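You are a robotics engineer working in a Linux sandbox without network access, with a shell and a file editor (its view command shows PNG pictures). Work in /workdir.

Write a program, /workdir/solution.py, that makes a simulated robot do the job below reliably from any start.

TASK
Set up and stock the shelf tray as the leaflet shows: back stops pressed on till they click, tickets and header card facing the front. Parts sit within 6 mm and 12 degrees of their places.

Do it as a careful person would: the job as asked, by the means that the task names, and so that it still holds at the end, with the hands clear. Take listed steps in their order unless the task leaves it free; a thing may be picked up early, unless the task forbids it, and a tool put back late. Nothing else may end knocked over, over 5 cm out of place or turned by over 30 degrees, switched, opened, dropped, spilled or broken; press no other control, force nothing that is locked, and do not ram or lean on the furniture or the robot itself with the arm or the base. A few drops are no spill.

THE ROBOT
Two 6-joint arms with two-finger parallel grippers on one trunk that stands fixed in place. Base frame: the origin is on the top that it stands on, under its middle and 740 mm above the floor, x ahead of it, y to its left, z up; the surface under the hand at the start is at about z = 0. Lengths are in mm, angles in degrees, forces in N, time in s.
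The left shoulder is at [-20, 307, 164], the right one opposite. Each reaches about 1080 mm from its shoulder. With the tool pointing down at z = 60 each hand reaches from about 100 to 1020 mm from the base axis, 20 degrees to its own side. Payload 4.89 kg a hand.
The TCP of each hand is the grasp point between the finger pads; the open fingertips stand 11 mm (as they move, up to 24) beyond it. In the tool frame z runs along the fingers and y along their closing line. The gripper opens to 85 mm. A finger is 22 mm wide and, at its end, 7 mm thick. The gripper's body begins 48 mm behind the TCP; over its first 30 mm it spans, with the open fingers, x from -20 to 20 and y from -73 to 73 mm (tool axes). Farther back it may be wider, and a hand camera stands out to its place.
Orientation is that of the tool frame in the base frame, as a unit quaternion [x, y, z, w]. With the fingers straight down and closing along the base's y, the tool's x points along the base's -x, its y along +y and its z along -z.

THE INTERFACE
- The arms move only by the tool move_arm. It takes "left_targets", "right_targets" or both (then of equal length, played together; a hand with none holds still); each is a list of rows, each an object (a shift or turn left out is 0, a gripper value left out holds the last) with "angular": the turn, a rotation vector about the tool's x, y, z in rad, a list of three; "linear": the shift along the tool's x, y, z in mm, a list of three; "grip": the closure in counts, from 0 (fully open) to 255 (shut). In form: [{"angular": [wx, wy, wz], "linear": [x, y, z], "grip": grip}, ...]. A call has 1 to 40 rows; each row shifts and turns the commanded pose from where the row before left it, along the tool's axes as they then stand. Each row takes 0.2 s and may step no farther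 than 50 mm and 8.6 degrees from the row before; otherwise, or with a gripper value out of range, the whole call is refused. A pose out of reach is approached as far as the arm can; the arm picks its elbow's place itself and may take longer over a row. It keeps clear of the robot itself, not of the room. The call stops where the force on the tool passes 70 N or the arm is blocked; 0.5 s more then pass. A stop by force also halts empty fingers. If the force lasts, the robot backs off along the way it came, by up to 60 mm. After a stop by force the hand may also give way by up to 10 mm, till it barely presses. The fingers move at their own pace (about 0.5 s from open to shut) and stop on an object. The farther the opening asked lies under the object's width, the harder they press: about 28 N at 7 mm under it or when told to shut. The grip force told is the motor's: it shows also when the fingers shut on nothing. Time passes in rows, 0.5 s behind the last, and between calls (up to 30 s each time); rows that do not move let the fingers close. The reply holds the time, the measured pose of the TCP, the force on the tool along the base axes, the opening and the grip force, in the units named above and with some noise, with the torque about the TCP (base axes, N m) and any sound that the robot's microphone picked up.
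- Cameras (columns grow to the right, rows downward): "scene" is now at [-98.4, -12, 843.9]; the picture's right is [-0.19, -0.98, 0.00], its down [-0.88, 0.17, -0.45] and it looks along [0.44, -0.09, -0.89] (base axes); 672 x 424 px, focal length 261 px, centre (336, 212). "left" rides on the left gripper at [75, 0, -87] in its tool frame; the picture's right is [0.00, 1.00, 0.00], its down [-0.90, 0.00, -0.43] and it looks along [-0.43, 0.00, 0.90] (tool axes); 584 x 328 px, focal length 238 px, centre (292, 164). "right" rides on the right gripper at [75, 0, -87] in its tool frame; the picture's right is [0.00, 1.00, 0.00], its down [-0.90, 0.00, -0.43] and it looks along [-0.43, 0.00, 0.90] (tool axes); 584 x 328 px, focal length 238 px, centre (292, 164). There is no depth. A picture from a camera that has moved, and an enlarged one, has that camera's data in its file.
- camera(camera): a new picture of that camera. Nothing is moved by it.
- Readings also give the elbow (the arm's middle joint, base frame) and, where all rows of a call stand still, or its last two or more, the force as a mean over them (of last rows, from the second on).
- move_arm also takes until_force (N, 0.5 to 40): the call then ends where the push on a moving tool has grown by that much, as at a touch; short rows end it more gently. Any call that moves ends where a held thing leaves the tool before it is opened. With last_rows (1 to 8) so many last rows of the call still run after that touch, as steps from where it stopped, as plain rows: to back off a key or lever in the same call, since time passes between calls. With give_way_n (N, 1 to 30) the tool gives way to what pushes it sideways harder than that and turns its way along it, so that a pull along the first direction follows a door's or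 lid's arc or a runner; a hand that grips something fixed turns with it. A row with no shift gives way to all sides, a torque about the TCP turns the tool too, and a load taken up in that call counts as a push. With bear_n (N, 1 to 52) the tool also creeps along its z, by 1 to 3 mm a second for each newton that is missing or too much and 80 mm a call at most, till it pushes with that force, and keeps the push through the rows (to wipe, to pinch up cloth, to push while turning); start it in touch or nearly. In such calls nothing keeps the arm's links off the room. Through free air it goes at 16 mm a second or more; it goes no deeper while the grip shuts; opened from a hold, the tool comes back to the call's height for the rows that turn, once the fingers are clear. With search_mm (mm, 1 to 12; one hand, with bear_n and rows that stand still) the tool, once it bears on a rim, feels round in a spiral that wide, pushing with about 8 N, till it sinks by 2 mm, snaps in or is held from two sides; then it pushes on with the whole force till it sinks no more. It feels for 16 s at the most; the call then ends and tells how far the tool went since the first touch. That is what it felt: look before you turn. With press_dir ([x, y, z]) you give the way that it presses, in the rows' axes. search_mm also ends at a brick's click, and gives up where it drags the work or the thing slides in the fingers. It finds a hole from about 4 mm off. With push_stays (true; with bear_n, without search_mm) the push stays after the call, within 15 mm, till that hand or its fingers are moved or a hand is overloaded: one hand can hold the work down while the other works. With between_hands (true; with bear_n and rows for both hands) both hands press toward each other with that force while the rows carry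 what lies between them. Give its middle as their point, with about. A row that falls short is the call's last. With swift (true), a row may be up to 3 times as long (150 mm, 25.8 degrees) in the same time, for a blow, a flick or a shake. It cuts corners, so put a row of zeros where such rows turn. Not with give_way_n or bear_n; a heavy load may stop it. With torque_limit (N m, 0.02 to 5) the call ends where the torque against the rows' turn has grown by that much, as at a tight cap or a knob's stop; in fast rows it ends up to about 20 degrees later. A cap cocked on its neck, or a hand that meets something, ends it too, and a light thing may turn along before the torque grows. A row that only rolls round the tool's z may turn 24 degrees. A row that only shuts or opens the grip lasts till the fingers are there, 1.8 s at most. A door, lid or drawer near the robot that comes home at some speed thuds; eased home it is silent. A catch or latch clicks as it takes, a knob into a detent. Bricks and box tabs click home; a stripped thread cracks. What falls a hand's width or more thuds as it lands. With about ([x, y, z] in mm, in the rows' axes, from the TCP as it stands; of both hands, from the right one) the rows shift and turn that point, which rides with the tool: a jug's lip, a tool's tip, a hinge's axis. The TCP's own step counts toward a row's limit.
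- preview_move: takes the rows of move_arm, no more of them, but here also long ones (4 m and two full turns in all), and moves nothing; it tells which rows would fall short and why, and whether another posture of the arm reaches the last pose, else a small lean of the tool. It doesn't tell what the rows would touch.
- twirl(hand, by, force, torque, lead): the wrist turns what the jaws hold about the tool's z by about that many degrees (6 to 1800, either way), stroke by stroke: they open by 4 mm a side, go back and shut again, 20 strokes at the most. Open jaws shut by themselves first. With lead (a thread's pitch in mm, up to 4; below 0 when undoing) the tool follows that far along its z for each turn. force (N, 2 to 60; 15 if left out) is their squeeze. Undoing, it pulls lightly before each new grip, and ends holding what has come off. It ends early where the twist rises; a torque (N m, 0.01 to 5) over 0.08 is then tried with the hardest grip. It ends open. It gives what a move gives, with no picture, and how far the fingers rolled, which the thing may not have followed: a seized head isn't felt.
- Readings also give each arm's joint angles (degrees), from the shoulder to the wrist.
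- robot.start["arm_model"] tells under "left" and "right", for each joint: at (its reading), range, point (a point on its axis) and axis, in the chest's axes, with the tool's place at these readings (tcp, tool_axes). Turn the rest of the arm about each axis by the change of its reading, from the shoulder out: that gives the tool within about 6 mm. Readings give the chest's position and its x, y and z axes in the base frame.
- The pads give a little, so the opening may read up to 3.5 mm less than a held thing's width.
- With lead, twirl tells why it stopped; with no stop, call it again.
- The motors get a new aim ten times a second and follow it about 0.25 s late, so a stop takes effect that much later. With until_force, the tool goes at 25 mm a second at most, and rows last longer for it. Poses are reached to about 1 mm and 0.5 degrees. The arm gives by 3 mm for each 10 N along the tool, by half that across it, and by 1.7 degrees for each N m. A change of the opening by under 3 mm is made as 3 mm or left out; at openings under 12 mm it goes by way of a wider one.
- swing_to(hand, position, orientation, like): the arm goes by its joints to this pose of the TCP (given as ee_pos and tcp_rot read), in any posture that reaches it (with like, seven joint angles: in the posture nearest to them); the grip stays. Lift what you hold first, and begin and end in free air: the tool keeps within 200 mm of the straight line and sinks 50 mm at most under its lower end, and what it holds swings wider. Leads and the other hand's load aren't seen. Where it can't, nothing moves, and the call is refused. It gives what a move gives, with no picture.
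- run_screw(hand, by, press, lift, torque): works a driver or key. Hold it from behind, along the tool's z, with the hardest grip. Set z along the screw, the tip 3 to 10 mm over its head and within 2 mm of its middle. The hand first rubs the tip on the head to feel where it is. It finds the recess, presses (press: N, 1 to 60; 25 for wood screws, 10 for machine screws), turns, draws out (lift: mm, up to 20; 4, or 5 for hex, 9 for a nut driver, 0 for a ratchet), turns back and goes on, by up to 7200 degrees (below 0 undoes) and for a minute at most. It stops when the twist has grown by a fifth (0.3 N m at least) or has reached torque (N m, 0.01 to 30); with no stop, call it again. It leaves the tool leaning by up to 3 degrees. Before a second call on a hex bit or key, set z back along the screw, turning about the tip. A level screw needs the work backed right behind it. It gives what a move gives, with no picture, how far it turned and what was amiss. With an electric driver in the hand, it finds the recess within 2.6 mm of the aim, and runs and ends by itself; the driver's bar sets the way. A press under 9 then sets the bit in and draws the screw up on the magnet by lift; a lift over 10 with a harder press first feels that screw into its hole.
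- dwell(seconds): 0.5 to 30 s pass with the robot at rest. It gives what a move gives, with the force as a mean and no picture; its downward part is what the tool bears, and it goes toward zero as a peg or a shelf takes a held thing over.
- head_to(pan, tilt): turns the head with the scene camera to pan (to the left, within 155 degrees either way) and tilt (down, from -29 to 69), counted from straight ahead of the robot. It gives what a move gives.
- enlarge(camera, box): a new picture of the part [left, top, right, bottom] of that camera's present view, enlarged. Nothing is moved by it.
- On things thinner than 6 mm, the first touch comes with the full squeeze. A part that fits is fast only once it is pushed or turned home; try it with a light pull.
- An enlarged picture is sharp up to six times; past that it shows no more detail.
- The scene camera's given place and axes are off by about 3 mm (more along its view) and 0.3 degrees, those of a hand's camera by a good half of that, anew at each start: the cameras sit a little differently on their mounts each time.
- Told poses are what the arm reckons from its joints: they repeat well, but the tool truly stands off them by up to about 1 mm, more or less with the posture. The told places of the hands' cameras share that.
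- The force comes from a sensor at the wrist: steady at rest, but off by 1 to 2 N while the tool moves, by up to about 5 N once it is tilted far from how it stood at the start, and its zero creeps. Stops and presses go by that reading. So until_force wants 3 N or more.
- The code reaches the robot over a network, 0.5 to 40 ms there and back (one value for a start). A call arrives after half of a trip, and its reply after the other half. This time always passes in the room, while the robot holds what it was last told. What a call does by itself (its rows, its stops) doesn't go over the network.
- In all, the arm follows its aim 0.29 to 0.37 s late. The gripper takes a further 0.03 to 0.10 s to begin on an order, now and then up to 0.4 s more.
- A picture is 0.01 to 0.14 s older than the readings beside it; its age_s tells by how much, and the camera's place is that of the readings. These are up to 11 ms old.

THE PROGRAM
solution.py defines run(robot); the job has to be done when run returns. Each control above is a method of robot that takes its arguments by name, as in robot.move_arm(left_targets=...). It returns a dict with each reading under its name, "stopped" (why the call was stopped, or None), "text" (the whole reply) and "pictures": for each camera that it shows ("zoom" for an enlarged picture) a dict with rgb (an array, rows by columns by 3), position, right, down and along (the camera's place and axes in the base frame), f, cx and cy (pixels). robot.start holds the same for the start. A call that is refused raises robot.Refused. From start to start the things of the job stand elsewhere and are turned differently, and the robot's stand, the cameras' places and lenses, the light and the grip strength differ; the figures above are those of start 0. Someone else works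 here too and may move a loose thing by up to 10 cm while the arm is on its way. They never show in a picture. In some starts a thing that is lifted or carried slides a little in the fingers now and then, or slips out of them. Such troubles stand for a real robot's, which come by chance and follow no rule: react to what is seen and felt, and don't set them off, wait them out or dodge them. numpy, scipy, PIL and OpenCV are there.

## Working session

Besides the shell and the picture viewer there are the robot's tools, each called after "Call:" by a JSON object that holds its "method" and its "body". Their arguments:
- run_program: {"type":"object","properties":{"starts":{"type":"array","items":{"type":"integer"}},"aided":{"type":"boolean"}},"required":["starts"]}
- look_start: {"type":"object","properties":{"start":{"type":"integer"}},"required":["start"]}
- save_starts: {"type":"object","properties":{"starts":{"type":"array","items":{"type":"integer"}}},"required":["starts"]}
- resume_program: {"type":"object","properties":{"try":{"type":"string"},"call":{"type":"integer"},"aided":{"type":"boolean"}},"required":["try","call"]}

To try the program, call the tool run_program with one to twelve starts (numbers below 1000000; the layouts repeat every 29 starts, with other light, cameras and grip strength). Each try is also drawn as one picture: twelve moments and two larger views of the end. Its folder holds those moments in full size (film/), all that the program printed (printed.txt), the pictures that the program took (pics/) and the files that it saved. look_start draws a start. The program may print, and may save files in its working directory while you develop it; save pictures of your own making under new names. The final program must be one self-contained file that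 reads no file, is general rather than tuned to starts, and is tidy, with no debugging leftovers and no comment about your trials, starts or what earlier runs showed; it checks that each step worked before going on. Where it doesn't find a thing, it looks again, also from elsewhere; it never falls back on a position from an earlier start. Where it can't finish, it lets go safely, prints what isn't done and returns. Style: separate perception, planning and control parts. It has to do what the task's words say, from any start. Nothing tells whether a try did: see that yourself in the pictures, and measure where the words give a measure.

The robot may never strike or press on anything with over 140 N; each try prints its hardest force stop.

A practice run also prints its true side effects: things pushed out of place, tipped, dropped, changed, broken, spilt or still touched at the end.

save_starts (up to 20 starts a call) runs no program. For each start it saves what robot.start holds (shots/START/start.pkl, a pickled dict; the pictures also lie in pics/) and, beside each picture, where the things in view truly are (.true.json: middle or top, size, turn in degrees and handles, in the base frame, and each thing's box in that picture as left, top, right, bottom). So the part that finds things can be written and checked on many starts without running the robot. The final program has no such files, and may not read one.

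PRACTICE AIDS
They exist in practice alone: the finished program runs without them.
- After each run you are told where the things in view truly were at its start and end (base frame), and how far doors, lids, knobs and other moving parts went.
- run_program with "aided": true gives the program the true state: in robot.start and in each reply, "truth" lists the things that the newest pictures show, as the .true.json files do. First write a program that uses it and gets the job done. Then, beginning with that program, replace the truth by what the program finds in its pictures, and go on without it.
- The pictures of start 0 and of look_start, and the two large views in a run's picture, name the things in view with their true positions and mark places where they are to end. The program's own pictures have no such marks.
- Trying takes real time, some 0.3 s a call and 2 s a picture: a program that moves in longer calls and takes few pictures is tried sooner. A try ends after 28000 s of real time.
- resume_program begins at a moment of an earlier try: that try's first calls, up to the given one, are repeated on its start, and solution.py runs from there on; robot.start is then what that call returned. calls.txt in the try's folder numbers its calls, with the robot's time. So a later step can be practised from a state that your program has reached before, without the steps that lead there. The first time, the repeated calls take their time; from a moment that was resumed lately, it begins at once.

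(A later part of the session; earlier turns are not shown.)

```bash
cd /workdir/dev; cat src/e_fit.py src/e_stock.py src/e_track.py
```

```text
class EdgeScan:
    """Looks across the visible edges of a shape in one view for edges in the picture."""

    def __init__(self, view, shape, pose, reach, others, member=None):
        line, spin = shape.outline, pose[:3, :3].T
        points = apply(pose, line.points)
        sight = unit(view.eye - points)
        facing = [(n @ spin * sight).sum(1) > 0.02 for n in (line.one, line.other)]
        pixels, _ = view.project(points)
        keep = np.nonzero((facing[0] | facing[1]) & view.covers(pixels))[0]
        solid = Boxes.joined([shape.boxes.grown(-0.25).at(pose), view.blockers, others])
        keep = keep[~(solid.hide(points[keep], view.eye) | view.arms.hide(points[keep], view.eye))]
        self.view, self.count = view, len(keep)
        self.local, self.points = line.points[keep], points[keep]
        if not self.count:
            return
        self.pixels, self.scale = view.project(self.points)
        along = unit(view.project(self.points + line.tangents[keep] @ spin)[0] - self.pixels)
        outward = view.project(self.points + (line.one + line.other)[keep] @ spin)[0] - self.pixels
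        across = along[:, ::-1] * (1, -1)
        self.across = across * np.where((across * outward).sum(1) < 0, -1, 1)[:, None]
        self.step = 0.5 * np.median(self.scale)
        half = int(np.ceil(reach / self.step)) + 4
        self.offsets = np.arange(-half, half + 1) * self.step
        spots = self.pixels[:, None] + self.across[:, None] * (self.offsets / self.scale[:, None])[..., None]
        tones = sum(sample(view.tones, spots + k * along[:, None]) for k in (-1.5, 0, 1.5)) / 3
        slope = np.linalg.norm(np.gradient(tones, axis=1), axis=2) * 2
        before, after = np.roll(slope, 1, 1), np.roll(slope, -1, 1)
        self.strength = slope ** 2 / (slope ** 2 + 0.035 ** 2) * ((slope >= before) & (slope > after))
        self.strength[:, [0, -1]] = 0
        self.peaks = self.offsets + self.step * np.clip(
            0.5 * (before - after) / (before - 2 * slope + after - 1e-9), -0.5, 0.5)
        if member is not None:
            fits = sample(member, spots)
            inner, outer = np.roll(fits, 4, 1), np.roll(fits, -4, 1)
            crease = (facing[0] & facing[1])[keep, None]
            self.strength *= inner * np.where(crease, 0.6 * outer, 1 - 0.6 * outer)

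    def motion(self, points):
        """How far across the edges (mm) the scan's points have gone if they now lie there."""
        return ((self.view.project(points)[0] - self.pixels) * self.across).sum(1) * self.scale

    def response(self, blur):
        """Nearness to an edge of the picture, at each offset."""
        spread = max(blur, 2 * self.step) / self.step
        taps = np.arange(-int(2 * spread) - 1, int(2 * spread) + 2)
        shape = np.exp(-0.5 * (taps / spread) ** 2)
        return np.max([w * np.roll(self.strength, k, 1) for k, w in zip(taps, shape)], 0)

    def nearest(self, expected, width):
        """Offset and weight of the likeliest edge near the expected offsets."""
        width = max(width, 2 * self.step)
        weights = self.strength * np.exp(-0.5 * ((self.peaks - expected[:, None]) / width) ** 2)
        rows, best = np.arange(self.count), weights.argmax(1)
        return self.peaks[rows, best], weights[rows, best]


@dataclass
class Fit:
    pose: np.ndarray
    support: float = 0.0        # share of the visible outline that lies on an edge
    count: int = 0
    doubt: np.ndarray = None    # rough error along each free direction
    scans: list = ()


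def fit_outline(views, shape, pose, freedoms, reach, others=None, colour=None, pivot=None):
    """Moves a shape till its edges lie on the pictures' edges.

    freedoms are steps (see nudge) in the pivot's frame; the search covers plus and minus
    each of them, and reach is the farthest that this moves an edge.
    """
    others = Boxes.spanning() if others is None else others
    pivot = frame(position=pose[:3, 3]) if pivot is None else pivot
    freedoms = np.array(freedoms, float)
    amounts = np.zeros(len(freedoms))

    def moved(amounts):
        return pivot @ nudge(amounts @ freedoms) @ inverse(pivot) @ pose

    def scan(reach):
        scans = [EdgeScan(v, shape, moved(amounts), reach, others, colour and v.member(colour)) for v in views]
        scans = [s for s in scans if s.count]
        return scans, [np.column_stack([s.motion(apply(moved(amounts + 0.01 * e), s.local)) / 0.01
                                        for e in np.eye(len(freedoms))]) for s in scans]

    scans, slopes = scan(reach)
    if sum(s.count for s in scans) < 8:
        return Fit(pose, doubt=np.full(len(freedoms), 99.0))
    levers = np.percentile(np.abs(np.concatenate(slopes)), 90, axis=0)
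    pace = max(0.45, reach / 11, 2 * min(s.step for s in scans))
    most = {3: 12, 4: 4}.get(len(freedoms), 1)
    grid = np.array(list(itertools.product(
        *[np.linspace(-1, 1, 2 * int(np.clip(np.ceil(lever / pace), 1, most)) + 1) for lever in levers])))
    pace = max(pace, levers.max() / most / 2)
    scores = np.zeros(len(grid))
    for s, slope in zip(scans, slopes):
        rows = np.arange(0, s.count, 1 + s.count // 500)
        columns = np.rint(grid @ slope[rows].T / s.step).astype(int) + len(s.offsets) // 2
        scores += s.response(0.6 * pace)[rows, np.clip(columns, 0, len(s.offsets) - 1)].mean(1) * s.count
    amounts = grid[np.argmax(scores * (1 - 0.01 * (grid ** 2).sum(1)))]

    scans, slopes = scan(2.5 * pace)
    if sum(s.count for s in scans) < 8:
        return Fit(pose, doubt=np.full(len(freedoms), 99.0))
    slope, more = np.concatenate(slopes), np.zeros(len(freedoms))
    noise = np.concatenate([np.maximum(s.scale, 0.3) for s in scans])
    for width in np.geomspace(pace, 0.3, 6):
        found, weights = np.concatenate([s.nearest(k @ more, width) for s, k in zip(scans, slopes)], 1)
        weighted = slope * (weights / noise ** 2 / 6)[:, None]
        normal = weighted.T @ slope + np.eye(len(freedoms))
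        more = np.linalg.solve(normal, weighted.T @ found - amounts)
    doubt = np.sqrt(np.diag(np.linalg.inv(normal))) * np.abs(freedoms).max(1)
    return Fit(moved(amounts + more), weights.mean(), len(weights), doubt, scans)


def on_table(shift_by, turn_by):
    """The freedoms of a thing that rests on the table."""
    return [(shift_by, 0, 0, 0, 0, 0), (0, shift_by, 0, 0, 0, 0), (0, 0, 0, 0, 0, turn_by)]


def calibrate(views, plate, others):
    """The error of a hand camera's mount and the plate's pose, from views with the hand turned."""
    values = np.zeros(9)
    spreads = np.array([5, 5, 2, 1.8, 1.8, 1.8, 0.15, 0.15, 0.15])

    def plate_at(values):
        return plate @ shift(*values[:2]) @ turn(Z, values[2])

    for reach in (7.0, 2.0, 1.2):
        marks = []
        for view in views:
            view.pose = view.told @ nudge(values[3:])
            fit = fit_outline([view], PLATE.shape, plate_at(values), on_table(reach, reach / 5), 1.3 * reach, others)
            if fit.support > 0.3:
                scan = EdgeScan(view, PLATE.shape, fit.pose, 2.0, others)
                offsets, weights = scan.nearest(np.zeros(scan.count), 0.5)
                marks.append((scan, offsets, np.sqrt(weights / 12) / np.maximum(scan.scale, 0.4)))
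        if len(marks) < 3:
            return None

        def misses(values):
            for scan, _, _ in marks:
                scan.view.pose = scan.view.told @ nudge(values[3:])
            return np.concatenate([(scan.motion(apply(plate_at(values), scan.local)) - offsets) * weights
                                   for scan, offsets, weights in marks] + [0.3 * values / spreads])

        values = least_squares(misses, values, loss="soft_l1", f_scale=0.2, x_scale=spreads, max_nfev=20).x
    return values[3:], plate_at(values)


def paints_of(thing):
    return (thing.colour,) if thing.colour else thing.kind.colours


def loaded_skin(world, thing):
    """The skin of a thing together with what sits in it."""
    return Skin.joined([skin_of(one.kind, paints_of(one)).at(inverse(thing.pose) @ one.pose)
                        for one in world.riders(thing) + [thing]])


def refine(views, world, thing, reach):
    """Fits a thing that rests on the table or in a slot to the edges in the views."""
    degrees = min(12, np.degrees(2 * reach / thing.kind.shape.size[:2].max()))
    return fit_outline(views, thing.kind.shape, thing.pose, on_table(reach, degrees), 1.6 * reach,
                       world.obstacles(thing), None if thing.kind is PLATE else (thing.colour,))


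def best_views(views, thing, count):
    """The views that show the most of a thing, and the most sharply."""
    points = apply(thing.pose, thing.kind.shape.outline.points[::9])
    return sorted(views, key=lambda view: -view.lens.trust * (
        view.shows(points) / np.maximum(view.project(points)[1], 1)).sum())[:count]


def orient_plate(views, world, pose):
    """The plate's outline is the same either way round, but only one way do its dark slots fit."""
    def brightness(view, fit):
        rims = apply(fit.pose, [apply(slot.floor, (x, y, slot.rim)) for slot in PLATE.slots if slot.kind is FENCE
                                for x in range(-100, 101, 5) for y in (-4, 4)])
        return sample(view.tones, view.project(rims)[0][None]).mean()

    plates = [Thing(PLATE, "grey", pose @ turn(Z, degrees)) for degrees in (0, 180)]
    views = best_views(views, plates[0], 3)
    ways = [[refine([view], world, plate, 6) for view in views] for plate in plates]
    fits = max(ways, key=lambda fits: sum(fit.support - brightness(view, fit) for view, fit in zip(views, fits)))
    return max(fits, key=lambda fit: fit.support).pose


def tell_colours(sights, parts):
    """Gives like parts their colours, each as often as the others."""
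    def agreement(colours):
        return sum(Find.at(sights, skin_of(part.kind, (colour,)), part.pose).share
                   for part, colour in zip(parts, itertools.cycle(colours)))

    for part, colour in zip(parts, itertools.cycle(max(itertools.permutations(parts[0].kind.colours), key=agreement))):
        part.colour = colour


def take_stock(views, world):
    """Finds in the views what is missing of the things that stand on the table."""
    sights = [Sight(view, world) for view in views]
    for thing in world.missing:
        find = search(sights, loaded_skin(world, thing), thing.kind, world.table)
        if not find.sure:
            continue
        riders, seen_before = world.riders(thing), thing.position.any()
        if seen_before and thing.kind.slots:
            find.pose = min(find.pose, find.pose @ turn(Z, 180), key=lambda pose: difference(pose, thing.pose)[1])
        elif thing.kind is PLATE:
            find.pose = orient_plate(views, world, find.pose)
        world.move(thing, find.pose)
        if riders and not seen_before:
            tell_colours(sights, riders)
        for sight, new in itertools.product(sights, [thing] + riders):
            sight.account_for(new)


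def presence(views, world, thing):
    """How the colours in the views agree with a thing's standing where it is thought to."""
    sights = [Sight(view, world, [thing] + world.riders(thing)) for view in views]
    return Find.at(sights, loaded_skin(world, thing), thing.pose)


def anyhow(shift_by, turn_by):
    """The freedoms of a part that leans on others."""
    return np.diag([shift_by] * 3 + [turn_by] * 3)


def free_seats(world, part):
    """Wherever the part may have dropped in. A back stop sits only where it was pressed on."""
    return [Spot(carrier.pose @ slot.seat, carrier, slot) for carrier in world.things for slot in carrier.kind.slots
            if slot is part.slot or slot.kind is part.kind is not STOP and not world.sitting_in(slot)]


def search_fallen(views, world, part):
    """By its colour, the likeliest pose of a part that may lie or lean anyhow near where it last was."""
    sights, skin = [Sight(view, world, [part]) for view in views], skin_of(part.kind, (part.colour,))
    shape, spans = part.kind.shape, part.position[:2, None] + (-280, 280)
    random, size, count = np.random.default_rng(0), shape.size.max(), 20000
    spots = np.array([spot for z in (8, 35, 70) for spot in hot_spots(sights, (part.colour,), spans, z, size, 4)])
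    poses = np.tile(np.eye(4), (count, 1, 1))
    angles = random.normal(size=(count, 3)) * (999, 10 if size > 100 else 999, 999)
    poses[:, :3, :3] = Rotation.from_euler("ZYX", angles, degrees=True).as_matrix()
    poses[:, :3, 3] = random.choice(spots, count) + random.normal(0, size / 8, (count, 3))
    poses[:, 2, 3] = random.exponential(10, count) - (poses[:, 2, :3] @ shape.corners.T).min(1)
    starts = [*poses[np.argsort(-merit(sights, skin.thinned(), poses))[:40]], part.pose,
              search(sights, skin, part.kind, spans).pose] + [seat.pose for seat in free_seats(world, part)]

    def score(poses):
        sunk = np.maximum(-(poses[:, 2, :3] @ shape.corners.T + poses[:, 2, 3:]).min(1) - 1, 0)
        return merit(sights, skin, poses) - sunk * skin.area / 20

    best = climb(score, np.array(starts), anyhow(size / 16, 8), 24)[0]
    return climb(score, np.array([best @ flip for flip in FLIPS]), anyhow(size / 24, 5), 24, keep=4)[0]


def fit_part(views, world, part, pose, freedoms):
    return fit_outline(views, part.kind.shape, pose, freedoms, 5, world.obstacles(part), (part.colour,))


def likely_poses(views, world, part):
    """Where a lost part may be, in a slot or anyhow; the poses that the most edges bear out come first."""
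    near = [view for view in views if view.lens.trust == 1] or views
    fits = [fit_part(near, world, part, seat.pose, on_table(3, 2)) for seat in free_seats(world, part)]
    fits = [fit for fit in fits if fit.support > 0.4]
    fits.append(fit_part(near, world, part, search_fallen(views, world, part), anyhow(3, 3)))
    return [fit.pose for fit in sorted(fits, key=lambda fit: -fit.support * fit.count)]


def levelled(pose, like):
    """The pose with the tilt and height of another, or None if they differ much."""
    axis = np.cross(like[2, :3], pose[2, :3])
    degrees = np.degrees(np.arctan2(np.linalg.norm(axis), like[2, :3] @ pose[2, :3]))
    if degrees < 4 and abs(pose[2, 3] - like[2, 3]) < 3:
        return shift(z=like[2, 3] - pose[2, 3]) @ pose @ turn(unit(axis), degrees)
    return None


def least_moved(kind, pose, last):
    """Of the poses that look alike, the one that a part most likely took if it toppled over its foot."""
    def effort(pose):
        feet = apply(pose, -kind.height / 2 * Z) - apply(last, -kind.height / 2 * Z)
        return np.linalg.norm(feet[:2]) + difference(pose, last)[1] / 10 - 20 * pose[2, 2]

    return min((pose @ flip for flip in FLIPS[:2 if kind in (STOP, DIVIDER) else 4]), key=effort)


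def fit_fallen(views, world, part, pose):
    """Fits a part to the edges in close views: the spot where it rests, and how well they bear that out."""
    def fitted(pose, freedoms):
        return fit_part(views, world, part, pose, freedoms)

    fit = max((fitted(fitted(pose @ flip, anyhow(3, 3)).pose, anyhow(1.5, 1.5))
               for flip in (FLIPS[::2] if part.kind is DIVIDER else FLIPS[:1])), key=lambda fit: fit.support)
    seats = [seat for seat in free_seats(world, part) if difference(seat.pose, fit.pose)[0] < 6]
    levels = (levelled(fit.pose, rest @ flip) for rest in [seat.pose for seat in seats] or part.kind.rests for flip in FLIPS)
    fit = next((fitted(level, on_table(2, 2)) for level in levels if level is not None), fit)
    spot = seats[0] if seats else Spot(fit.pose)
    spot.pose = least_moved(part.kind, fit.pose, part.pose)
    return spot, fit.support


def lettered(rows):
    """Whether brightness goes up and down along a row."""
    trend = np.polynomial.polynomial.polyfit(np.arange(rows.shape[1]), rows.T, 2)
    return (rows - np.polynomial.polynomial.polyval(np.arange(rows.shape[1]), trend)).std(1).max() > 0.045


def dark_foot(rows):
    return rows[0].mean() < rows[-1].mean() - 0.15


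def pale_foot(rows):
    return rows[0].mean() > rows[-1].mean() + 0.25


# What is printed on a part: a test, the face (turned so far from the front) and the patch on it (x0, x1, z0, z1).
PRINTS = {
    TICKET: [(lettered, 0, patch) for patch in ((-20, -8, 9, 13), (8, 20, 9, 13), (-12, 12, -1, 1))],
    HEADER: [(pale_foot, 0, (x, x + 50, -12, 58)) for x in (-80, -25, 30)],
    CARTON: [(dark_foot, degrees, (-14, 14, -40, 40)) for degrees in (0, 90, 180, 270)],
}


def print_votes(view, others, kind, pose):
    """How many printed patches the view shows as they should be at this pose, less those that it shows otherwise."""
    votes = 0
    for test, degrees, (x0, x1, z0, z1) in PRINTS[kind]:
        face = pose @ turn(Z, degrees) @ shift(y=-kind.shape.size[int(degrees % 180 == 0)] / 2)
        xs, zs = np.meshgrid(np.linspace(x0, x1, 25), np.linspace(z0, z1, 7))
        points = apply(face, np.dstack([xs, 0 * xs, zs]))
        pixels, scale = view.project(points)
        corners = points[::3, ::6].reshape(-1, 3)
        if (unit(face[:3, 3] - view.eye) @ face[:3, 1] > 0.28 and scale.max() < (x1 - x0) / 15
                and view.shows(corners, -5).all() and not others.hide(corners, view.eye).any()):
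            votes += 1 if test(sample(view.tones, pixels).mean(2)) else -1
    return votes


def orient_by_print(views, world, part):
    """Turns a part's pose the way that its print speaks for; tells by how many votes, or 0 if that is open."""
    flips = {TICKET: FLIPS, HEADER: FLIPS[:2], CARTON: FLIPS[::2]}[part.kind]
    votes = [sum(print_votes(view, world.obstacles(part), part.kind, part.pose @ flip) for view in views) for flip in flips]
    part.pose = part.pose @ flips[np.argmax(votes)]
    return max(votes) - max(sorted(votes)[-2], 0) if max(votes) > 0 else 0
```

```bash
cd /workdir/dev; cat src/f_grasp.py src/f_plan.py
```

```text
# =====================================================================================
# PLANNING. A part goes to its place in one carry, or by way of a spot where it is taken anew.
# =====================================================================================

TRAVEL_MARGIN = 18.0        # between the hand with its load and the room, on the way
TRAVEL_HEIGHT = 100.0       # of their lowest point, on the way
GRASP_MARGIN = 1.0          # between the fingers and the neighbours of what they take
PAD = np.array([(x, 0.0, -z) for x in np.arange(-10.5, 11) for z in np.arange(0.5, 30)])    # from the fingertips


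@dataclass(eq=False)
class Grasp:
    tool: np.ndarray        # in the part's frame
    width: float
    opening: float          # of the fingers on their way to the part
    cost: float
    final: bool = False     # fit for putting the part into the tray
    low: bool = False       # the fingertips go down to what the part lies on

    @property
    def squeeze(self):
        """The opening to ask for: thin parts are held by their faces with all force, others gently."""
        return 0.0 if self.width < 10 else self.width - 3.5

    @property
    def release(self):
        return max(self.width + 6, 14)


def way_out(tool):
    """The steepest way up that runs along the pads."""
    return unit(Z - tool[2, 1] * tool[:3, 1])


def along(way, distance):
    return shift(*(way * distance))


def both_signs(values):
    return sorted({sign * value for value in values for sign in (-1, 1)})


def pinches(spot, closing, approach, width, cost, **flags):
    """The grasps whose fingertips end at the spot, coming along the approach."""
    for axis, (play, more) in itertools.product((closing, -closing), ((13, 0), (7, 3))):
        tool = frame(np.column_stack([np.cross(axis, approach), axis, approach]), spot)
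        yield Grasp(tool @ shift(z=-fingertip(width)), width, min(max(width + play, 13), OPEN), cost + more, **flags)


# Closing axis, depth of the fingertips, offsets across, leans, cost, fit for the tray.
GRASP_STYLES = {
    STOP: [(Y, 28, (0,), (0, 15), 0, True), (Y, 28, (0,), (30, 45, 60), 2, False),
           (X, 28, (0,), (0, 20, 40, 60), 3, False)],
    DIVIDER: [(Y, 24, (14, 24, 34), (0, 15, 30), 0, True)],
    FENCE: [(Y, 18, (0,), (0, 15, 30), 0, True), (Y, 18, (LANE,), (0, 15), 5, True)],
    CARTON: [(Y, 13.5, (0,), (0,), 0, True), (Y, 24, (0, 14), (0, 20, 40), 1, False),
             (X, 24, (0, 8), (0, 20, 40), 2, False)],
    TICKET: [(X, 16, (0,), (0, 10, 20, 30, 40, 50), 0, True)],
    HEADER: [(Y, 28, (0,), (0, 15, 30), 0, True)],
}


@functools.lru_cache(maxsize=None)
def top_grasps(kind):
    """Grasps on a part's top end."""
    grasps = []
    for closing, depth, offsets, leans, cost, final in GRASP_STYLES[kind]:
        width = 8.0 if kind is STOP and closing is Y else kind.shape.size @ closing
        for offset, lean in itertools.product(both_signs(offsets), both_signs(leans)):
            approach = apply(turn(closing, lean), -Z)
            height = kind.height / 2 - depth + 8 + 5.5 * abs(np.sin(np.radians(lean)))
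            spot = offset * np.cross(closing, Z) + height * Z + 8 * approach
            grasps += pinches(spot, closing, approach, width,
                              cost + abs(lean) / 8 + (abs(offset) - offsets[0]) / 5, final=final)
    return grasps


def pinch_on(boxes, tips, closing):
    """Pads with their tips at this pose: the area that they would hold, its width, and where its middle lies."""
    points = np.abs(boxes.local(apply(tips, PAD))) * (1 - closing)
    met = (points <= boxes.halves[:, None]).all(2)
    if not met.any():
        return 0, 0, 0
    ends = boxes[met.any(1)].corners() @ closing
    outermost = (ends.min(1) < ends.min() + 1, ends.max(1) > ends.max() - 1)
    return min(met[met.any(1)][rows].any(0).sum() for rows in outermost), np.ptp(ends), (ends.min() + ends.max()) / 2


def low_grasps(part):
    """Grasps on a part that lies anyhow: the pads' leading edge goes down beside it."""
    shape, up = part.kind.shape, part.pose[2, :3]
    for closing in (axis for axis in (X, Y, Z) if abs(up @ axis) < 0.87 and shape.size @ axis < 75):
        down = -unit(up - (up @ closing) * closing)
        level = np.cross(closing, down)
        for offset, lean in itertools.product(both_signs((0, 0.25, 0.5)), both_signs((0, 25, 45, 60))):
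            ray = offset * (shape.corners @ level).max() * level + np.arange(-130, 130, 0.25)[:, None] * down
            ray = ray[shape.boxes.distance(ray) < 0.01]
            approach = apply(turn(closing, lean), down)
            axes = np.column_stack([np.cross(closing, approach), closing, approach])
            if not len(ray) or approach @ up > -0.42:
                continue
            room = (apply(part.pose, ray[0])[2] - GRASP_MARGIN - 0.1) / -(down @ up)
            for depth in sorted({min(depth, room) for depth in (20, 9, 4.5, 2.9)}):
                spot = ray[0] + depth * down - 11 * np.sign(np.round(axes[:, 0] @ down, 3)) * axes[:, 0]
                area, width, middle = pinch_on(shape.boxes, frame(axes, spot), closing)
                if area >= 7:
                    cost = 3 + abs(lean) / 25 + 3 * abs(offset) + 12 / np.sqrt(area)
                    yield from pinches(spot + middle * closing, closing, approach, width, cost, low=depth < 5 or room < 20)


def grasps_on(part):
    """The grasps that come from above, cheapest first."""
    grasps = [grasp for grasp in top_grasps(part.kind) if (part.pose @ grasp.tool)[2, 2] < -0.45]
    if part.pose[2, 2] < 0.98:
        grasps += low_grasps(part)
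    return sorted(grasps, key=lambda grasp: grasp.cost)


def share(one, other):
    """Whether two hands can come to these grasps and leave them, each while the other holds on."""
    return all(gripper(one.opening).at(one.tool @ shift(z=-a)).clearance(gripper(other.opening).at(other.tool @ shift(z=-b))) > 6
               for a, b in ((0, 0), (0, 25), (0, 50), (25, 0), (50, 0)))


def loaded(part, grasp):
    """The hand's boxes with the part in it."""
    return Boxes.joined([gripper(grasp.width), part.kind.shape.boxes.at(inverse(grasp.tool))])


def lying_ways(kind):
    """The poses in which a part stays on the bare table, with each of its like faces down."""
    return [rest @ flip for rest in kind.rests for flip in (frame(), turn(Z, 180))]


def slack(posture, hand, obstacles, margin):
    """By how much an arm keeps clear of the room and of itself; below zero it doesn't."""
    if posture is None:
        return -99.0
    links, hand = posture.links, hand.at(posture.tool)
    root = links[posture.ROOT]
    return min(hand.clearance(obstacles, margin + 30) - margin, links[posture.BEYOND].clearance(obstacles) - 8,
               root.clearance(links[posture.WRIST]) - 30, root.clearance(hand) - 15,
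               links[posture.FOREARM].clearance(hand) - 15, TRUNK.clearance(hand) - 18, TRUNK.clearance(links) - 12)


def slack_between(posture, hand, neighbour, far_hand=OPEN_HAND):
    """The same for the other arm."""
    hand, far_hand = hand.at(posture.tool), far_hand.at(neighbour.tool)
    return min(neighbour.links.clearance(posture.links), neighbour.links.clearance(hand),
               posture.links.clearance(far_hand), hand.clearance(far_hand, 60)) - 25


def upright(side, pan, roll=0):
    """The posture in which an arm waits."""
    return Posture(side, (pan, 0, 30, 30, 90, roll))


def swing(a, b):
    """The postures from one to another, with all joints moving together."""
    count = int(np.ceil(np.abs(a.joints - b.joints) @ (1, 1, 0.7, 0.4, 0.4, 0.25) / 2)) + 1
    return [Posture(a.side, joints) for joints in np.linspace(a.joints, b.joints, count + 1)]


@dataclass
class Reach:
    """A hand on a part, with a clear way to it, and the other arm's rests that leave that way clear."""
    side: str
    grasp: Grasp
    tool: np.ndarray
    rests: list
    cost: float


@dataclass
class Carry:
    part: Thing
    spot: Spot
    pick: Reach
    put: Reach
    cost: float
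    meeting: np.ndarray = None      # the part's pose as it goes from one hand to the other


@contextlib.contextmanager
def supposed(part, spot):
    """For planning ahead, takes a part as set down at a spot."""
    before = dict(vars(part))
    vars(part).update(vars(spot), found=True, doubtful=False, hold=None)
    yield
    vars(part).update(before)


def cheapest(carries):
    return min(filter(None, carries), key=lambda carry: carry.cost, default=None)


def suits(grasp, spot):
    """Whether a part can be set down there from above in this grasp."""
    tool = spot.pose @ grasp.tool
    return tool[2, 2] < -0.42 and abs(tool[2, 1]) < 0.15 and (grasp.final or not spot.slot or spot.carrier.kind is not PLATE)


class Planner:
    """Chooses hands, grasps and ways, for the world and the arms as they now stand."""

    def __init__(self, world, postures, barred=()):
        self.world, self.barred = world, barred
        self.random = np.random.default_rng(0)
        self.pans = {side: self.pan_span(postures[side]) for side in SIDES}
        self.rests = {side: self.rest_postures(side) for side in SIDES}

    def obstacles(self, *without):
        return Boxes.joined([self.world.room(), self.world.obstacles(*without)])

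    def pan_span(self, posture):
        """How far an arm can pan before its shoulder meets something."""
        obstacles, now = self.world.obstacles(), posture.joints[0]

        def room(pan):
            return upright(posture.side, pan).links[Posture.SHOULDER].clearance(obstacles)

        least = min(3.0, room(now) - 0.01)
        return [list(itertools.takewhile(lambda pan: room(pan) >= least, np.arange(now, 170 * way, way)))[-1]
                for way in (-1, 1)]

    def rest_postures(self, side):
        low, high = self.pans[side]
        pans = sorted(set(np.clip((-135, -90, -45, 0, 40), low, high).round()))
        postures, obstacles = [upright(side, pan) for pan in pans], self.obstacles()
        return [posture for posture in postures if slack(posture, OPEN_HAND, obstacles, 30) > 5]

    def rests_beside(self, postures, hand):
        """The other arm's rests that leave room for these postures."""
        return [rest for rest in self.rests[other(postures[0].side)]
                if all(slack_between(posture, hand, rest) >= 0 for posture in postures)]

    def reaching(self, side, tool):
        """The posture for a pose that the arm can get to, or None."""
        posture, (low, high) = Posture.reaching(side, tool), self.pans[side]
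        barred = any(side == failed and max(difference(tool, pose)) < 25 for failed, pose in self.barred)
        return posture if posture and low - 1 <= posture.joints[0] <= high + 1 and not barred else None

    def outlook(self, side, point, height, degrees):
        """A pose, with the tool at this height and turned about so far, from which the hand's camera sees a point."""
        obstacles, sight = self.obstacles(), CAMERA_MOUNT[:3, 2]
        aimed = CAMERA_MOUNT[:3, 3] + sight * (height - CAMERA_MOUNT[2, 3]) / sight[2]
        steps = itertools.product(both_signs((0, 1, 2, 3)), both_signs((0, 1, 2, 3)), both_signs((0, 1, 2)), (0, 1, 2))
        for x, y, turns, up in sorted(steps, key=np.linalg.norm):
            tool = (shift(point[0] + x * height / 6, point[1] + y * height / 6, up * 40)
                    @ turn(Z, degrees + 20 * turns) @ DOWN @ shift(*-aimed))
            posture = self.reaching(side, tool)
            if slack(posture, OPEN_HAND, obstacles, TRAVEL_MARGIN + 5) >= 0 and self.rests_beside([posture], OPEN_HAND):
                return posture
        return None

    def reach(self, side, part, pose, grasp, gap):
        """How a hand with this opening comes down to the part at this pose, or None."""
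        tool, obstacles = pose @ grasp.tool, self.obstacles(part)
        postures = [self.reaching(side, along(way_out(tool), up) @ tool) for up in (0, 100, 20, 45, 70)]
        if None in postures:
            return None
        least = slack(postures[0], gripper(grasp.width), obstacles, GRASP_MARGIN)
        obstacles = Boxes.joined([obstacles, part.kind.shape.boxes.at(pose)])
        for posture in postures:
            least = least if least < 0 else min(least, slack(posture, gripper(gap), obstacles, GRASP_MARGIN))
        rests = least >= 0 and self.rests_beside(postures[:2], gripper(gap))
        if not rests:
            return None
        distance = np.linalg.norm(tool[:2, 3] - base_of(side)[:2])
        return Reach(side, grasp, tool, rests, 4 / (1 + least) + max(0, distance - 750) / 80
                     + (postures[0].joints[5] / 170) ** 4 + 2 * (1 - len(rests) / len(self.rests[other(side)])))

    def picks(self, part):
        """The grasps on a part where it is, and a function that tells the reaches for one of them."""
        pose, hold = part.pose, part.hold
        if hold:
            return [hold.grasp], lambda grasp: [Reach(hold.side, grasp, pose @ grasp.tool, [], 0)]

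        @functools.lru_cache(maxsize=None)
        def reaches(grasp):
            return list(filter(None, (self.reach(side, part, pose, grasp, grasp.opening) for side in SIDES)))

        return grasps_on(part), reaches

    def vacant(self, part, spot):
        """Whether no stray part lies in the way down to a spot."""
        strays = Boxes.joined(thing.boxes for thing in self.world.things
                              if thing.kind in PARTS and thing is not part and not self.world.in_place(thing))
        return all(part.kind.shape.boxes.at(shift(z=up) @ spot.pose).clearance(strays) > 0 for up in (0, part.kind.height))

    def puts(self, part, side, grasp, spots):
        for spot in spots:
            put = suits(grasp, spot) and self.vacant(part, spot) and self.reach(side, part, spot.pose, grasp, grasp.release)
            if put:
                # A ticket is set in with the camera over the tray's front, where no carton hides the plate.
                put.cost += 2 * (spot.carrier is self.world.plate and part.kind is TICKET and grasp.tool[1, 0] > 0)
                yield spot, put

    def direct(self, part, picks, spots):
        """The cheapest carry in one hand."""
        (grasps, reaches), carries = picks, []
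        for grasp in [grasp for grasp in grasps if suits(grasp, spots[0])]:
            if any(grasp.cost > carry.cost - 1 for carry in carries) or len(carries) > 7:
                break
            carries += [Carry(part, spot, pick, put, grasp.cost + pick.cost + put.cost
                              + difference(part.pose, spot.pose)[1] / 180)
                        for pick in reaches(grasp) for spot, put in self.puts(part, pick.side, grasp, spots)]
        return cheapest(carries)

    def handed_over(self, part, picks, spots):
        """The cheapest carry in which one hand takes the part from the other."""
        grasps, reaches = picks
        starts = list(itertools.islice(itertools.chain.from_iterable(map(reaches, grasps)), 80))
        ends = [end for grasp in top_grasps(part.kind) if starts and grasp.final and grasp.opening > grasp.width + 10
                for side in SIDES for end in self.puts(part, side, grasp, spots)]
        carries = [Carry(part, spot, pick, put, 10 + pick.grasp.cost + pick.cost + put.grasp.cost + put.cost)
                   for pick in starts for spot, put in ends if put.side != pick.side]
        apart = (carry for carry in sorted(carries, key=lambda carry: carry.cost) if share(carry.pick.grasp, carry.put.grasp))
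        for carry in itertools.islice(apart, 25):
            carry.meeting = self.meeting(carry)
            if carry.meeting is not None:
                return carry
        return None

    def meeting(self, carry):
        """A pose in mid-air at which both hands can hold the part, or None."""
        reaches = carry.pick, carry.put
        left, right = (reach.grasp.tool for reach in sorted(reaches, key=lambda reach: reach.side))
        apart = unit(right[:3, 2] - left[:3, 2])
        ahead = unit(np.cross(left[:3, 2] + right[:3, 2] + 0.01 * left[:3, 0], apart))
        level, obstacles = inverse(frame(np.column_stack([ahead, apart, np.cross(ahead, apart)]))), self.obstacles(carry.part)
        for pitch, yaw, y, x in itertools.product((0, 30, 60), (0, 25, -25), (0, 150, -150, 300, -300), (380, 280, 480)):
            pose = shift(x, y, 300) @ turn(Z, yaw) @ turn(Y, -pitch) @ level
            postures = [[self.reaching(reach.side, pose @ reach.grasp.tool @ shift(z=-back)) for back in (0, 60, 120)]
                        for reach in reaches]
            if (all(slack(posture, loaded(carry.part, reach.grasp), obstacles, 30) >= 0
                    for reach, way in zip(reaches, postures) for posture in way)
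                    and postures[0][0].links.clearance(postures[1][0].links) > 40
                    and all(self.rests_beside(way[::2], OPEN_HAND) for way in postures)):
                return pose
        return None

    def free_points(self, part):
        """Open points on the table, the roomiest near the part first."""
        (near, _), (right, left) = self.world.table
        points = table_grid(((near + 150, 600), (right + 150, left - 150)), 30, 10).reshape(-1, 3)
        room = np.minimum(self.world.obstacles(part).distance(points), 110 + part.kind.shape.size.max() / 4)
        away = np.min([np.linalg.norm((points - base_of(side))[:, :2], axis=1) for side in SIDES], 0)
        worth = room - 0.15 * np.linalg.norm(points - part.position, axis=1) + 0.6 * np.minimum(away, 380)
        chosen = []
        for i in np.argsort(-worth):
            if (room[i] > 16 + part.kind.shape.size.max() / 2 and away[i] > 250
                    and all(np.linalg.norm(points[i, :2] - point) > 80 for point in chosen)):
                chosen.append(points[i, :2])
        return chosen[:8]

    def way_stations(self, part, standing):
        """Groups of like spots where the part can stand, or lie, till it is taken anew."""
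        if standing and part.kind not in (STOP, CARTON):
            holder = next(thing for thing in self.world.kit if thing.kind in HOLDERS and thing.kind.slots[0].kind is part.kind)
            return [[Spot(holder.pose @ slot.seat @ turn(Z, flip), holder, slot)] for slot in holder.kind.slots
                    if holder.found and self.world.sitting_in(slot) in (None, part) for flip in (0, 180)]
        rests = part.kind.rests[:1] if standing else [max(lying_ways(part.kind), key=lambda rest: rest[2, :3] @ part.pose[2, :3])]
        return [[Spot(shift(*point) @ turn(Z, degrees + flip) @ rest) for flip in ((0, 180) if standing else (0,))]
                for point in self.free_points(part) for degrees in range(0, 180 if standing else 360, 60) for rest in rests]

    def next_carry(self, slots):
        """The cheapest carry towards one of these slots, by as few way stations as can be."""
        parts = [part for part in self.world.kit if part.hold] or self.world.loose_parts
        pairs = [(part, slot) for slot in (slots if len(slots[0].kind.colours) > 1 else slots[:1])
                 for part in parts if (part.kind, part.colour) == (slot.kind, slot.colour)]
        direct = {pair: self.plan(*pair, 0) for pair in pairs}
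        roundabout = filter(None, (self.plan(*pair) for pair in pairs if not direct[pair]))
        if slots[0].kind is CARTON:
            # A carton in the tray may stand in a shoulder's way, so those that change hands are fetched first.
            carry = next(roundabout, None) or cheapest(direct.values())
        else:
            carry = cheapest(direct.values()) or next(roundabout, None)
        if carry:
            carry.put.rests = self.open_rests(carry)
        return carry

    def open_rests(self, carry):
        """Those rests of the idle arm from which it still gets to the most parts after this carry."""
        with supposed(carry.part, carry.spot):
            busy, obstacles = Posture.reaching(carry.put.side, carry.put.tool), self.world.obstacles()
            rests = [rest for rest in carry.put.rests if rest.links[Posture.SHOULDER].clearance(obstacles) > 2]
            spans = [tuple(np.round(self.pan_span(rest), -1)) for rest in rests]
            if len(set(spans)) < 2:
                return rests or carry.put.rests
            counts = {}
            for span, rest in dict(zip(spans, rests)).items():
                later = Planner(self.world, {busy.side: busy, rest.side: rest})
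                counts[span] = sum(any(map(reaches, grasps)) for grasps, reaches in map(later.picks, self.world.loose_parts))
        return [rest for rest, span in zip(rests, spans) if counts[span] == max(counts.values())]

    def plan(self, part, slot, stops=2):
        """The next carry towards a slot of the plate, by at most so many way stations."""
        plate, picks = self.world.plate, self.picks(part)
        spots = [Spot(seat, plate, slot) for seat in self.world.seats(slot)]
        carry = not part.doubtful and self.direct(part, picks, spots)
        if carry or not stops:
            return carry or None
        return (self.detour(part, slot, self.direct, picks, True, 0)
                or not part.doubtful and self.handed_over(part, picks, spots)
                or self.detour(part, slot, self.handed_over, picks, True, 0)
                or stops > 1 and self.detour(part, slot, self.direct, picks, False, 1) or None)

    def detour(self, part, slot, means, picks, standing, stops):
        """The best carry to a way station from which the part can go on."""
        options = []
        for spots in self.way_stations(part, standing):
            first = means(part, picks, spots)
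            if first:
                with supposed(part, first.spot):
                    second = self.plan(part, slot, stops)
                if second:
                    first.cost += second.cost
                    options.append(first)
            if len(options) >= 3:
                break
        return cheapest(options)

    def set_down(self, part):
        """A carry of a held part to any spot where it stays."""
        stations = self.way_stations(part, True) + self.way_stations(part, False)
        return next(filter(None, (self.direct(part, self.picks(part), spots) for spots in stations)), None)

    def route(self, start, goal, hand, neighbour, far_hand, *without):
        """Legs of tool poses from one posture to another, or None."""
        obstacles, corners = self.obstacles(*without), hand.corners().reshape(-1, 3)
        low, high = self.pans[start.side]

        def room(posture):
            own = slack(posture, hand, obstacles, TRAVEL_MARGIN)
            return own if posture is None else min(own, slack_between(posture, hand, neighbour, far_hand))

        def in_the_open(posture):
            return (posture is not None and low - 2 <= posture.joints[0] <= high + 2
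                    and apply(posture.tool, corners)[:, 2].min() >= TRAVEL_HEIGHT and room(posture) >= 0)

        def clear(postures):
            return all(in_the_open(postures[i]) for i in self.random.permutation(len(postures)))

        def rises(end):
            """Straight ways up from an end that come out into the open."""
            way, least = [end], min(room(end), -TRAVEL_MARGIN) - 3
            while way[-1] and room(way[-1]) >= least and (len(way) == 1 or way[-1].tool[2, 3] < 520):
                if in_the_open(way[-1]):
                    yield list(way)
                way.append(Posture.reaching(end.side, shift(z=20) @ way[-1].tool))

        def legs(*ways):
            return [[posture.tool for posture in way] for way in ways if len(way) > 1]

        ups, downs = list(rises(start)), list(rises(goal))
        if not ups or not downs:
            return None
        pairs = [[min(ways, key=lambda way: abs(way[-1].tool[2, 3] - height)) for ways in (ups, downs)]
                 for height in range(90, 541, 25)]
        for up, down in pairs:
            across = swing(up[-1], down[-1])
            if clear(across):
                return legs(up, across, down[::-1])
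        for _ in range(400):
            up, down = pairs[self.random.integers(len(pairs))]
            joints = up[-1].joints + (down[-1].joints - up[-1].joints) * self.random.uniform(-0.1, 1.1, 6)
            joints[:3] += self.random.normal(0, 18, 3)
            joints[3:5] = joints[1] + joints[2], 90
            via = Posture.reaching(start.side, Posture(start.side, joints).tool)
            if in_the_open(via) and clear(swing(up[-1], via)) and clear(swing(via, down[-1])):
                return legs(up, swing(up[-1], via), swing(via, down[-1]), down[::-1])
        return None
```

```bash
cd /workdir/dev; cat src/g_control.py; cat hook_log.py
```

```text
# =====================================================================================
# CONTROL
# =====================================================================================

class Setback(Exception):
    """A step didn't work; the job looks again and goes on from what it finds."""


def paced(poses, step, angle=7.0):
    """Row by row along a way, starting and ending softly."""
    lengths = [max(d / step, a / angle, 1e-6) for d, a in map(difference, poses, poses[1:])]
    marks = np.concatenate([[0], np.cumsum(lengths)])
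    for count in itertools.count(1):
        speeds = np.minimum(1, np.minimum(np.arange(count) + 1, count - np.arange(count)) / 3)
        if speeds.sum() >= marks[-1]:
            break
    spots = np.interp(np.cumsum(speeds) / speeds.sum() * marks[-1], marks, np.arange(len(poses)))
    starts = np.minimum(spots.astype(int), len(poses) - 2)
    return [between(poses[i], poses[i + 1], spot - i) for i, spot in zip(starts, spots)]


@dataclass(eq=False)
class Hold:
    side: str
    part: Thing
    grasp: Grasp
    pose: np.ndarray        # of the part, in the tool's frame


class Arm:
    """One arm and its gripper. Rows are steps from the commanded pose, so that is kept track of."""

    def __init__(self, robot, side, readings):
        self.robot, self.side, self.readings = robot, side, readings
        self.aim, self.hold, self.clicked = self.tool, None, False

    def reading(self, name):
        return self.readings[f"{self.side}_{name}"]

    @property
    def tool(self):
        return frame(Rotation.from_quat(self.reading("tcp_rot")).as_matrix(), self.reading("ee_pos"))

    @property
    def posture(self):
        return Posture(self.side, np.delete(self.reading("joint angles"), 2))

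    @property
    def gap(self):
        return self.reading("finger_gap")

    @property
    def hand(self):
        """The gripper's boxes with what it holds, in the tool's frame."""
        held = [self.hold.part.kind.shape.boxes.at(self.hold.pose)] if self.hold else []
        return Boxes.joined([gripper(round(self.gap))] + held)

    def grips(self, width):
        return max(width - 4, 2) < self.gap < width + 2.5 and self.reading("grasp_force") > 4

    def play(self, poses, gap=None, **options):
        """One row for each pose, with the fingers set in the last ones; tells why it was stopped."""
        steps = [inverse(a) @ b for a, b in zip([self.aim] + poses, poses)]
        rows = [{"linear": step[:3, 3].tolist(), "angular": rotation_vector(step).tolist()} for step in steps]
        if gap is not None:
            rows[-3:][0]["grip"] = int(np.clip(round(3 * (OPEN - gap)), 0, 255))
        for first in range(0, len(rows), 40):
            self.readings.update(self.robot.move_arm(**{f"{self.side}_targets": rows[first:first + 40]}, **options))
            self.clicked |= any(sound in self.readings["text"] for sound in ("snap", "click"))
            if self.readings["stopped"]:
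                break
        self.aim = self.tool if self.readings["stopped"] else poses[-1]
        if self.hold:
            self.hold.part.pose = self.tool @ self.hold.pose
            if not self.grips(self.hold.grasp.width):
                raise Setback(f"the {self.forget_hold().part.name} slipped out of the fingers")
        return self.readings["stopped"]

    def settle(self):
        """In free air the tool stands on its aim, so what lies between them is partly a wrong belief."""
        distance, degrees = difference(self.aim, self.tool)
        aim = between(self.aim, self.tool, 0.15 if degrees < 1.2 else 1.0)
        aim[:3, 3] = between(self.aim, self.tool, 1 - 0.5 / max(distance, 1.0))[:3, 3]
        self.aim = aim

    def follow(self, legs, gap=None, step=40.0):
        """Goes along the legs of a route, through free air."""
        poses = [self.aim]
        for leg in legs:
            poses += paced([poses[-1]] + leg[1:], step)
        if not legs and gap is None:
            return
        stopped = self.play(poses[1:] or poses, gap)
        missed = difference(self.tool, poses[-1])[0] > 15
        self.settle()
        if stopped or missed:
            raise Setback(f"the {self.side} arm didn't get through: {stopped or 'it fell short'}")

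    def go(self, tool, step=25.0):
        self.follow([[self.aim, tool]], step=step)

    def move_by(self, offset, step=20.0):
        self.go(shift(*offset) @ self.aim, step)

    def feel(self, tool, way, force, step=5.0):
        """Goes to the line that leads out from a pose, then along it to the pose; tells whether it met something."""
        out = (self.aim - tool)[:3, 3] @ way
        poses = paced([self.aim, along(way, out) @ tool], 10.0, 4.0)
        poses += [along(way, rest) @ tool for rest in np.linspace(out, 0, min(int(abs(out) / step), 32) + 2)[1:]]
        met = self.play(poses, until_force=force) is not None
        on_line = along(way, (self.tool - tool)[:3, 3] @ way) @ tool
        if met and max(difference(on_line, self.tool)) < 2.5:
            self.aim = on_line
        return met

    def set_gap(self, gap):
        self.play([self.aim], gap)

    def take_hold(self, part, grasp):
        """Shuts the fingers, which centres and squares the part between them."""
        off = inverse(part.pose @ grasp.tool) @ self.tool
        self.set_gap(grasp.squeeze)
        if not self.grips(grasp.width):
            raise Setback(f"the fingers didn't get hold of the {part.name}")
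        off = shift(off[0, 3], 0, off[2, 3]) @ turn(Y, np.degrees(rotation_vector(off)[1]))
        self.hold = part.hold = Hold(self.side, part, grasp, inverse(grasp.tool @ off))
        part.carrier, part.slot, part.found = None, None, False

    def forget_hold(self):
        hold, self.hold = self.hold, None
        if hold.part.hold is hold:
            hold.part.hold = None
        return hold

    def let_go(self):
        self.set_gap(self.forget_hold().grasp.release)


class Cameras:
    """Takes pictures, and knows for each what the robot itself hides."""

    def __init__(self, robot, arms):
        self.robot, self.arms = robot, arms
        self.whole = dict(robot.start["pictures"])
        self.lenses = {"scene": Lens(0.25), "left": Lens(), "right": Lens()}

    def view_of(self, name, picture):
        arms = self.arms.values()
        return View(picture, self.lenses[name], Boxes.joined([MAST_FOOT] + [arm.hand.at(arm.tool) for arm in arms]),
                    Balls.joined([MAST] + [arm.posture.links for arm in arms]))

    def take(self, name, around=None):
        """A picture, enlarged round the given points if these lie close together."""
        whole = self.whole[name]
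        size = np.array(whole["rgb"].shape[1::-1])
        if around is not None:
            pose = self.arms[name].tool @ CAMERA_MOUNT if name in SIDES else camera_pose(whole)
            local = apply(inverse(pose), np.reshape(around, (-1, 3)))
            pixels = np.clip(local[:, :2] / np.maximum(local[:, 2:], 1) * whole["f"] + size / 2, 0, size)
            span = size * np.clip((np.ptp(pixels, axis=0) / size).max(), 0.2, 1)
            if span[0] < 0.85 * size[0]:
                corner = np.clip((pixels.min(0) + pixels.max(0) - span) / 2, 0, size - span)
                box = [int(value) for value in (*corner, *(corner + span))]
                return self.view_of(name, self.robot.enlarge(camera=name, box=box)["pictures"]["zoom"])
        self.whole[name] = self.robot.camera(camera=name)["pictures"][name]
        view = self.view_of(name, self.whole[name])
        view.balance()
        return view


# ---------------------------------------------------------------- dev logging
import pickle, sys, traceback, re
LOG, EVENTS = [], []
def _tag(depth=2):
    f = sys._getframe(depth); tag = []
    while f and len(tag) < 7:
        if f.f_code.co_name not in ('play', 'do_step', 'run', 'call', '<module>', '<listcomp>', '<lambda>', 'w', '<genexpr>', 'follow', 'go'): tag.append(f.f_code.co_name)
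        if f.f_code.co_name == 'run': break
        f = f.f_back
    return '<'.join(tag)
class Spy:
    def __init__(s, robot):
        s._r, s.start, s.Refused, s.n, s.truth, s.state = robot, robot.start, robot.Refused, 0, robot.start.get('truth'), dict(robot.start)
    def __getattr__(s, name):
        def call(**kw):
            r = getattr(s._r, name)(**kw); s.n += 1; tag = _tag()
            if 'truth' in r: s.truth = r['truth']
            if 'left_ee_pos' in r: s.state = {k: v for k, v in r.items() if k not in ('pictures', 'truth')}
            e = dict(n=s.n, name=name, tag=tag, state=s.state, truth=r.get('truth'), kw={k: v for k, v in kw.items() if not k.endswith('targets')}, side=next((k[:-8] for k in kw if k.endswith('targets')), kw.get('camera')))
            if r.get('pictures'):
                e['pic'] = {k: v for k, v in list(r['pictures'].values())[0].items() if k != 'rgb'}; e['world'] = snap()
            LOG.append(e)
            if name == 'move_arm':
                h = e['side']; extra = ' '.join(l for l in r['text'].split('\n') if not l.startswith(('t:', 'left', 'right', 'chest', 'head', 'stopped')))
                st = re.sub(r'stopped in row (\d+).*changed by as much.*', r'TOUCH\1', r['stopped'] or '')
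                say(f"#{s.n} t{r['t']:.0f} {h[0]} {tag} {r[h+'_ee_pos']} F{r[h+'_force']} T{r[h+'_torque']} g{r[h+'_finger_gap']}/{r[h+'_grasp_force']}", st[:110], extra[:250])
            return r
        return call
LINES = []
_print = print
def say(*a): LINES.append(' '.join(map(str, a)))
def print(*a, **k):
    say(*a)
    if not str(a[0]).startswith('   '): _print(*a)
def snap():
    w = JOB.world if JOB else None
    if w is None: return None
    ks = w.kit
    return dict(table=w.table, kit=[(t.kind.name, t.colour, t.pose.copy(), ks.index(t.carrier) if t.carrier else None, t.carrier.kind.slots.index(t.slot) if t.carrier else None, t.found, t.doubtful) for t in ks],
                holds={h: (ks.index(a.hold.part), a.hold.pose.copy()) for h, a in JOB.arms.items() if a.hold}, lenses={k: (l.trust, l.error, l.gains, l.table_seen) for k, l in JOB.cameras.lenses.items()})
_refine, _presence, _search, _calibrate = refine, presence, search, calibrate
def refine(views, world, thing, reach):
    f = _refine(views, world, thing, reach); t = _tag()
    if 'orient' not in t: say('   fit', t, thing.name, f.pose[:3, 3].round(1), round(heading(f.pose), 2), 'moved', (inverse(thing.pose) @ f.pose)[:2, 3].round(1), round(heading(inverse(thing.pose) @ f.pose), 1), 'sup %.2f' % f.support, f.count, f.doubt.round(2))
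    return f
def presence(views, world, thing):
    f = _presence(views, world, thing); say('   presence', _tag(), thing.name, '%.2f/%.2f' % (f.share, f.looks)); return f
def search(sights, skin, kind, *a, **k):
    f = _search(sights, skin, kind, *a, **k); say('   search', kind.name, f.pose[:3, 3].round(), round(heading(f.pose)), '%.2f/%.2f' % (f.share, f.looks)); return f
def calibrate(views, *a):
    r = _calibrate(views, *a); say('   calibrated', len(views), r and (r[0].round(2), r[1][:3, 3].round(1), round(heading(r[1]), 2))); return r
_touch, _fit_fallen, _orient = Job.touch, fit_fallen, orient_by_print
def touch(job, arm, pose, above, force):
    r = _touch(job, arm, pose, above, force); d = inverse(pose) @ arm.tool @ arm.hold.pose; say('   short %.1f' % r, d[:2, 3].round(1), np.degrees(rotation_vector(d)).round(1)); return r
Job.touch = touch
def fit_fallen(views, world, part, pose):
    sp, sup = _fit_fallen(views, world, part, pose); say('   fallen', part.name, len(views), sp.pose[:3, 3].round(1), 'up', sp.pose[:3, 2].round(2), 'head', round(heading(sp.pose)), sp.carrier and sp.carrier.name, 'sup %.2f' % sup); return sp, sup
def orient_by_print(views, world, part):
    r = _orient(views, world, part); say('   print', part.name, len(views), 'votes', r, 'head', round(heading(part.pose)), 'up %.2f' % part.pose[2, 2]); return r
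_pick = Job.carry_out
def w(job, c):
    say('== CARRY', f'(after #{job.arms["left"].robot.n})', c.part.name, c.pick.side, c.put.side, 'cost %.1f' % c.cost, 'from', c.part.pose[:3, 3].round(), 'to', c.spot.pose[:3, 3].round(1), round(heading(c.spot.pose)), c.spot.carrier and c.spot.carrier.name, 'grasp', c.pick.grasp.tool[:3, 3].round(), c.pick.grasp.tool[:3, 2].round(2), c.pick.grasp.width)
    _pick(job, c)
Job.carry_out = w
JOB = None
def run(robot):
    global JOB
    JOB = Job(Spy(robot))
    try: globals().get('MAIN', Job.run)(JOB)
    except Exception: say(traceback.format_exc()); _print(traceback.format_exc()[-400:])
    finally:
        open('trace.txt', 'w').write('\n'.join(LINES) + '\n')
        pickle.dump(dict(log=LOG, end=snap(), start={k: v for k, v in robot.start.items() if k != 'pictures'}), open('log.pkl', 'wb'))
```

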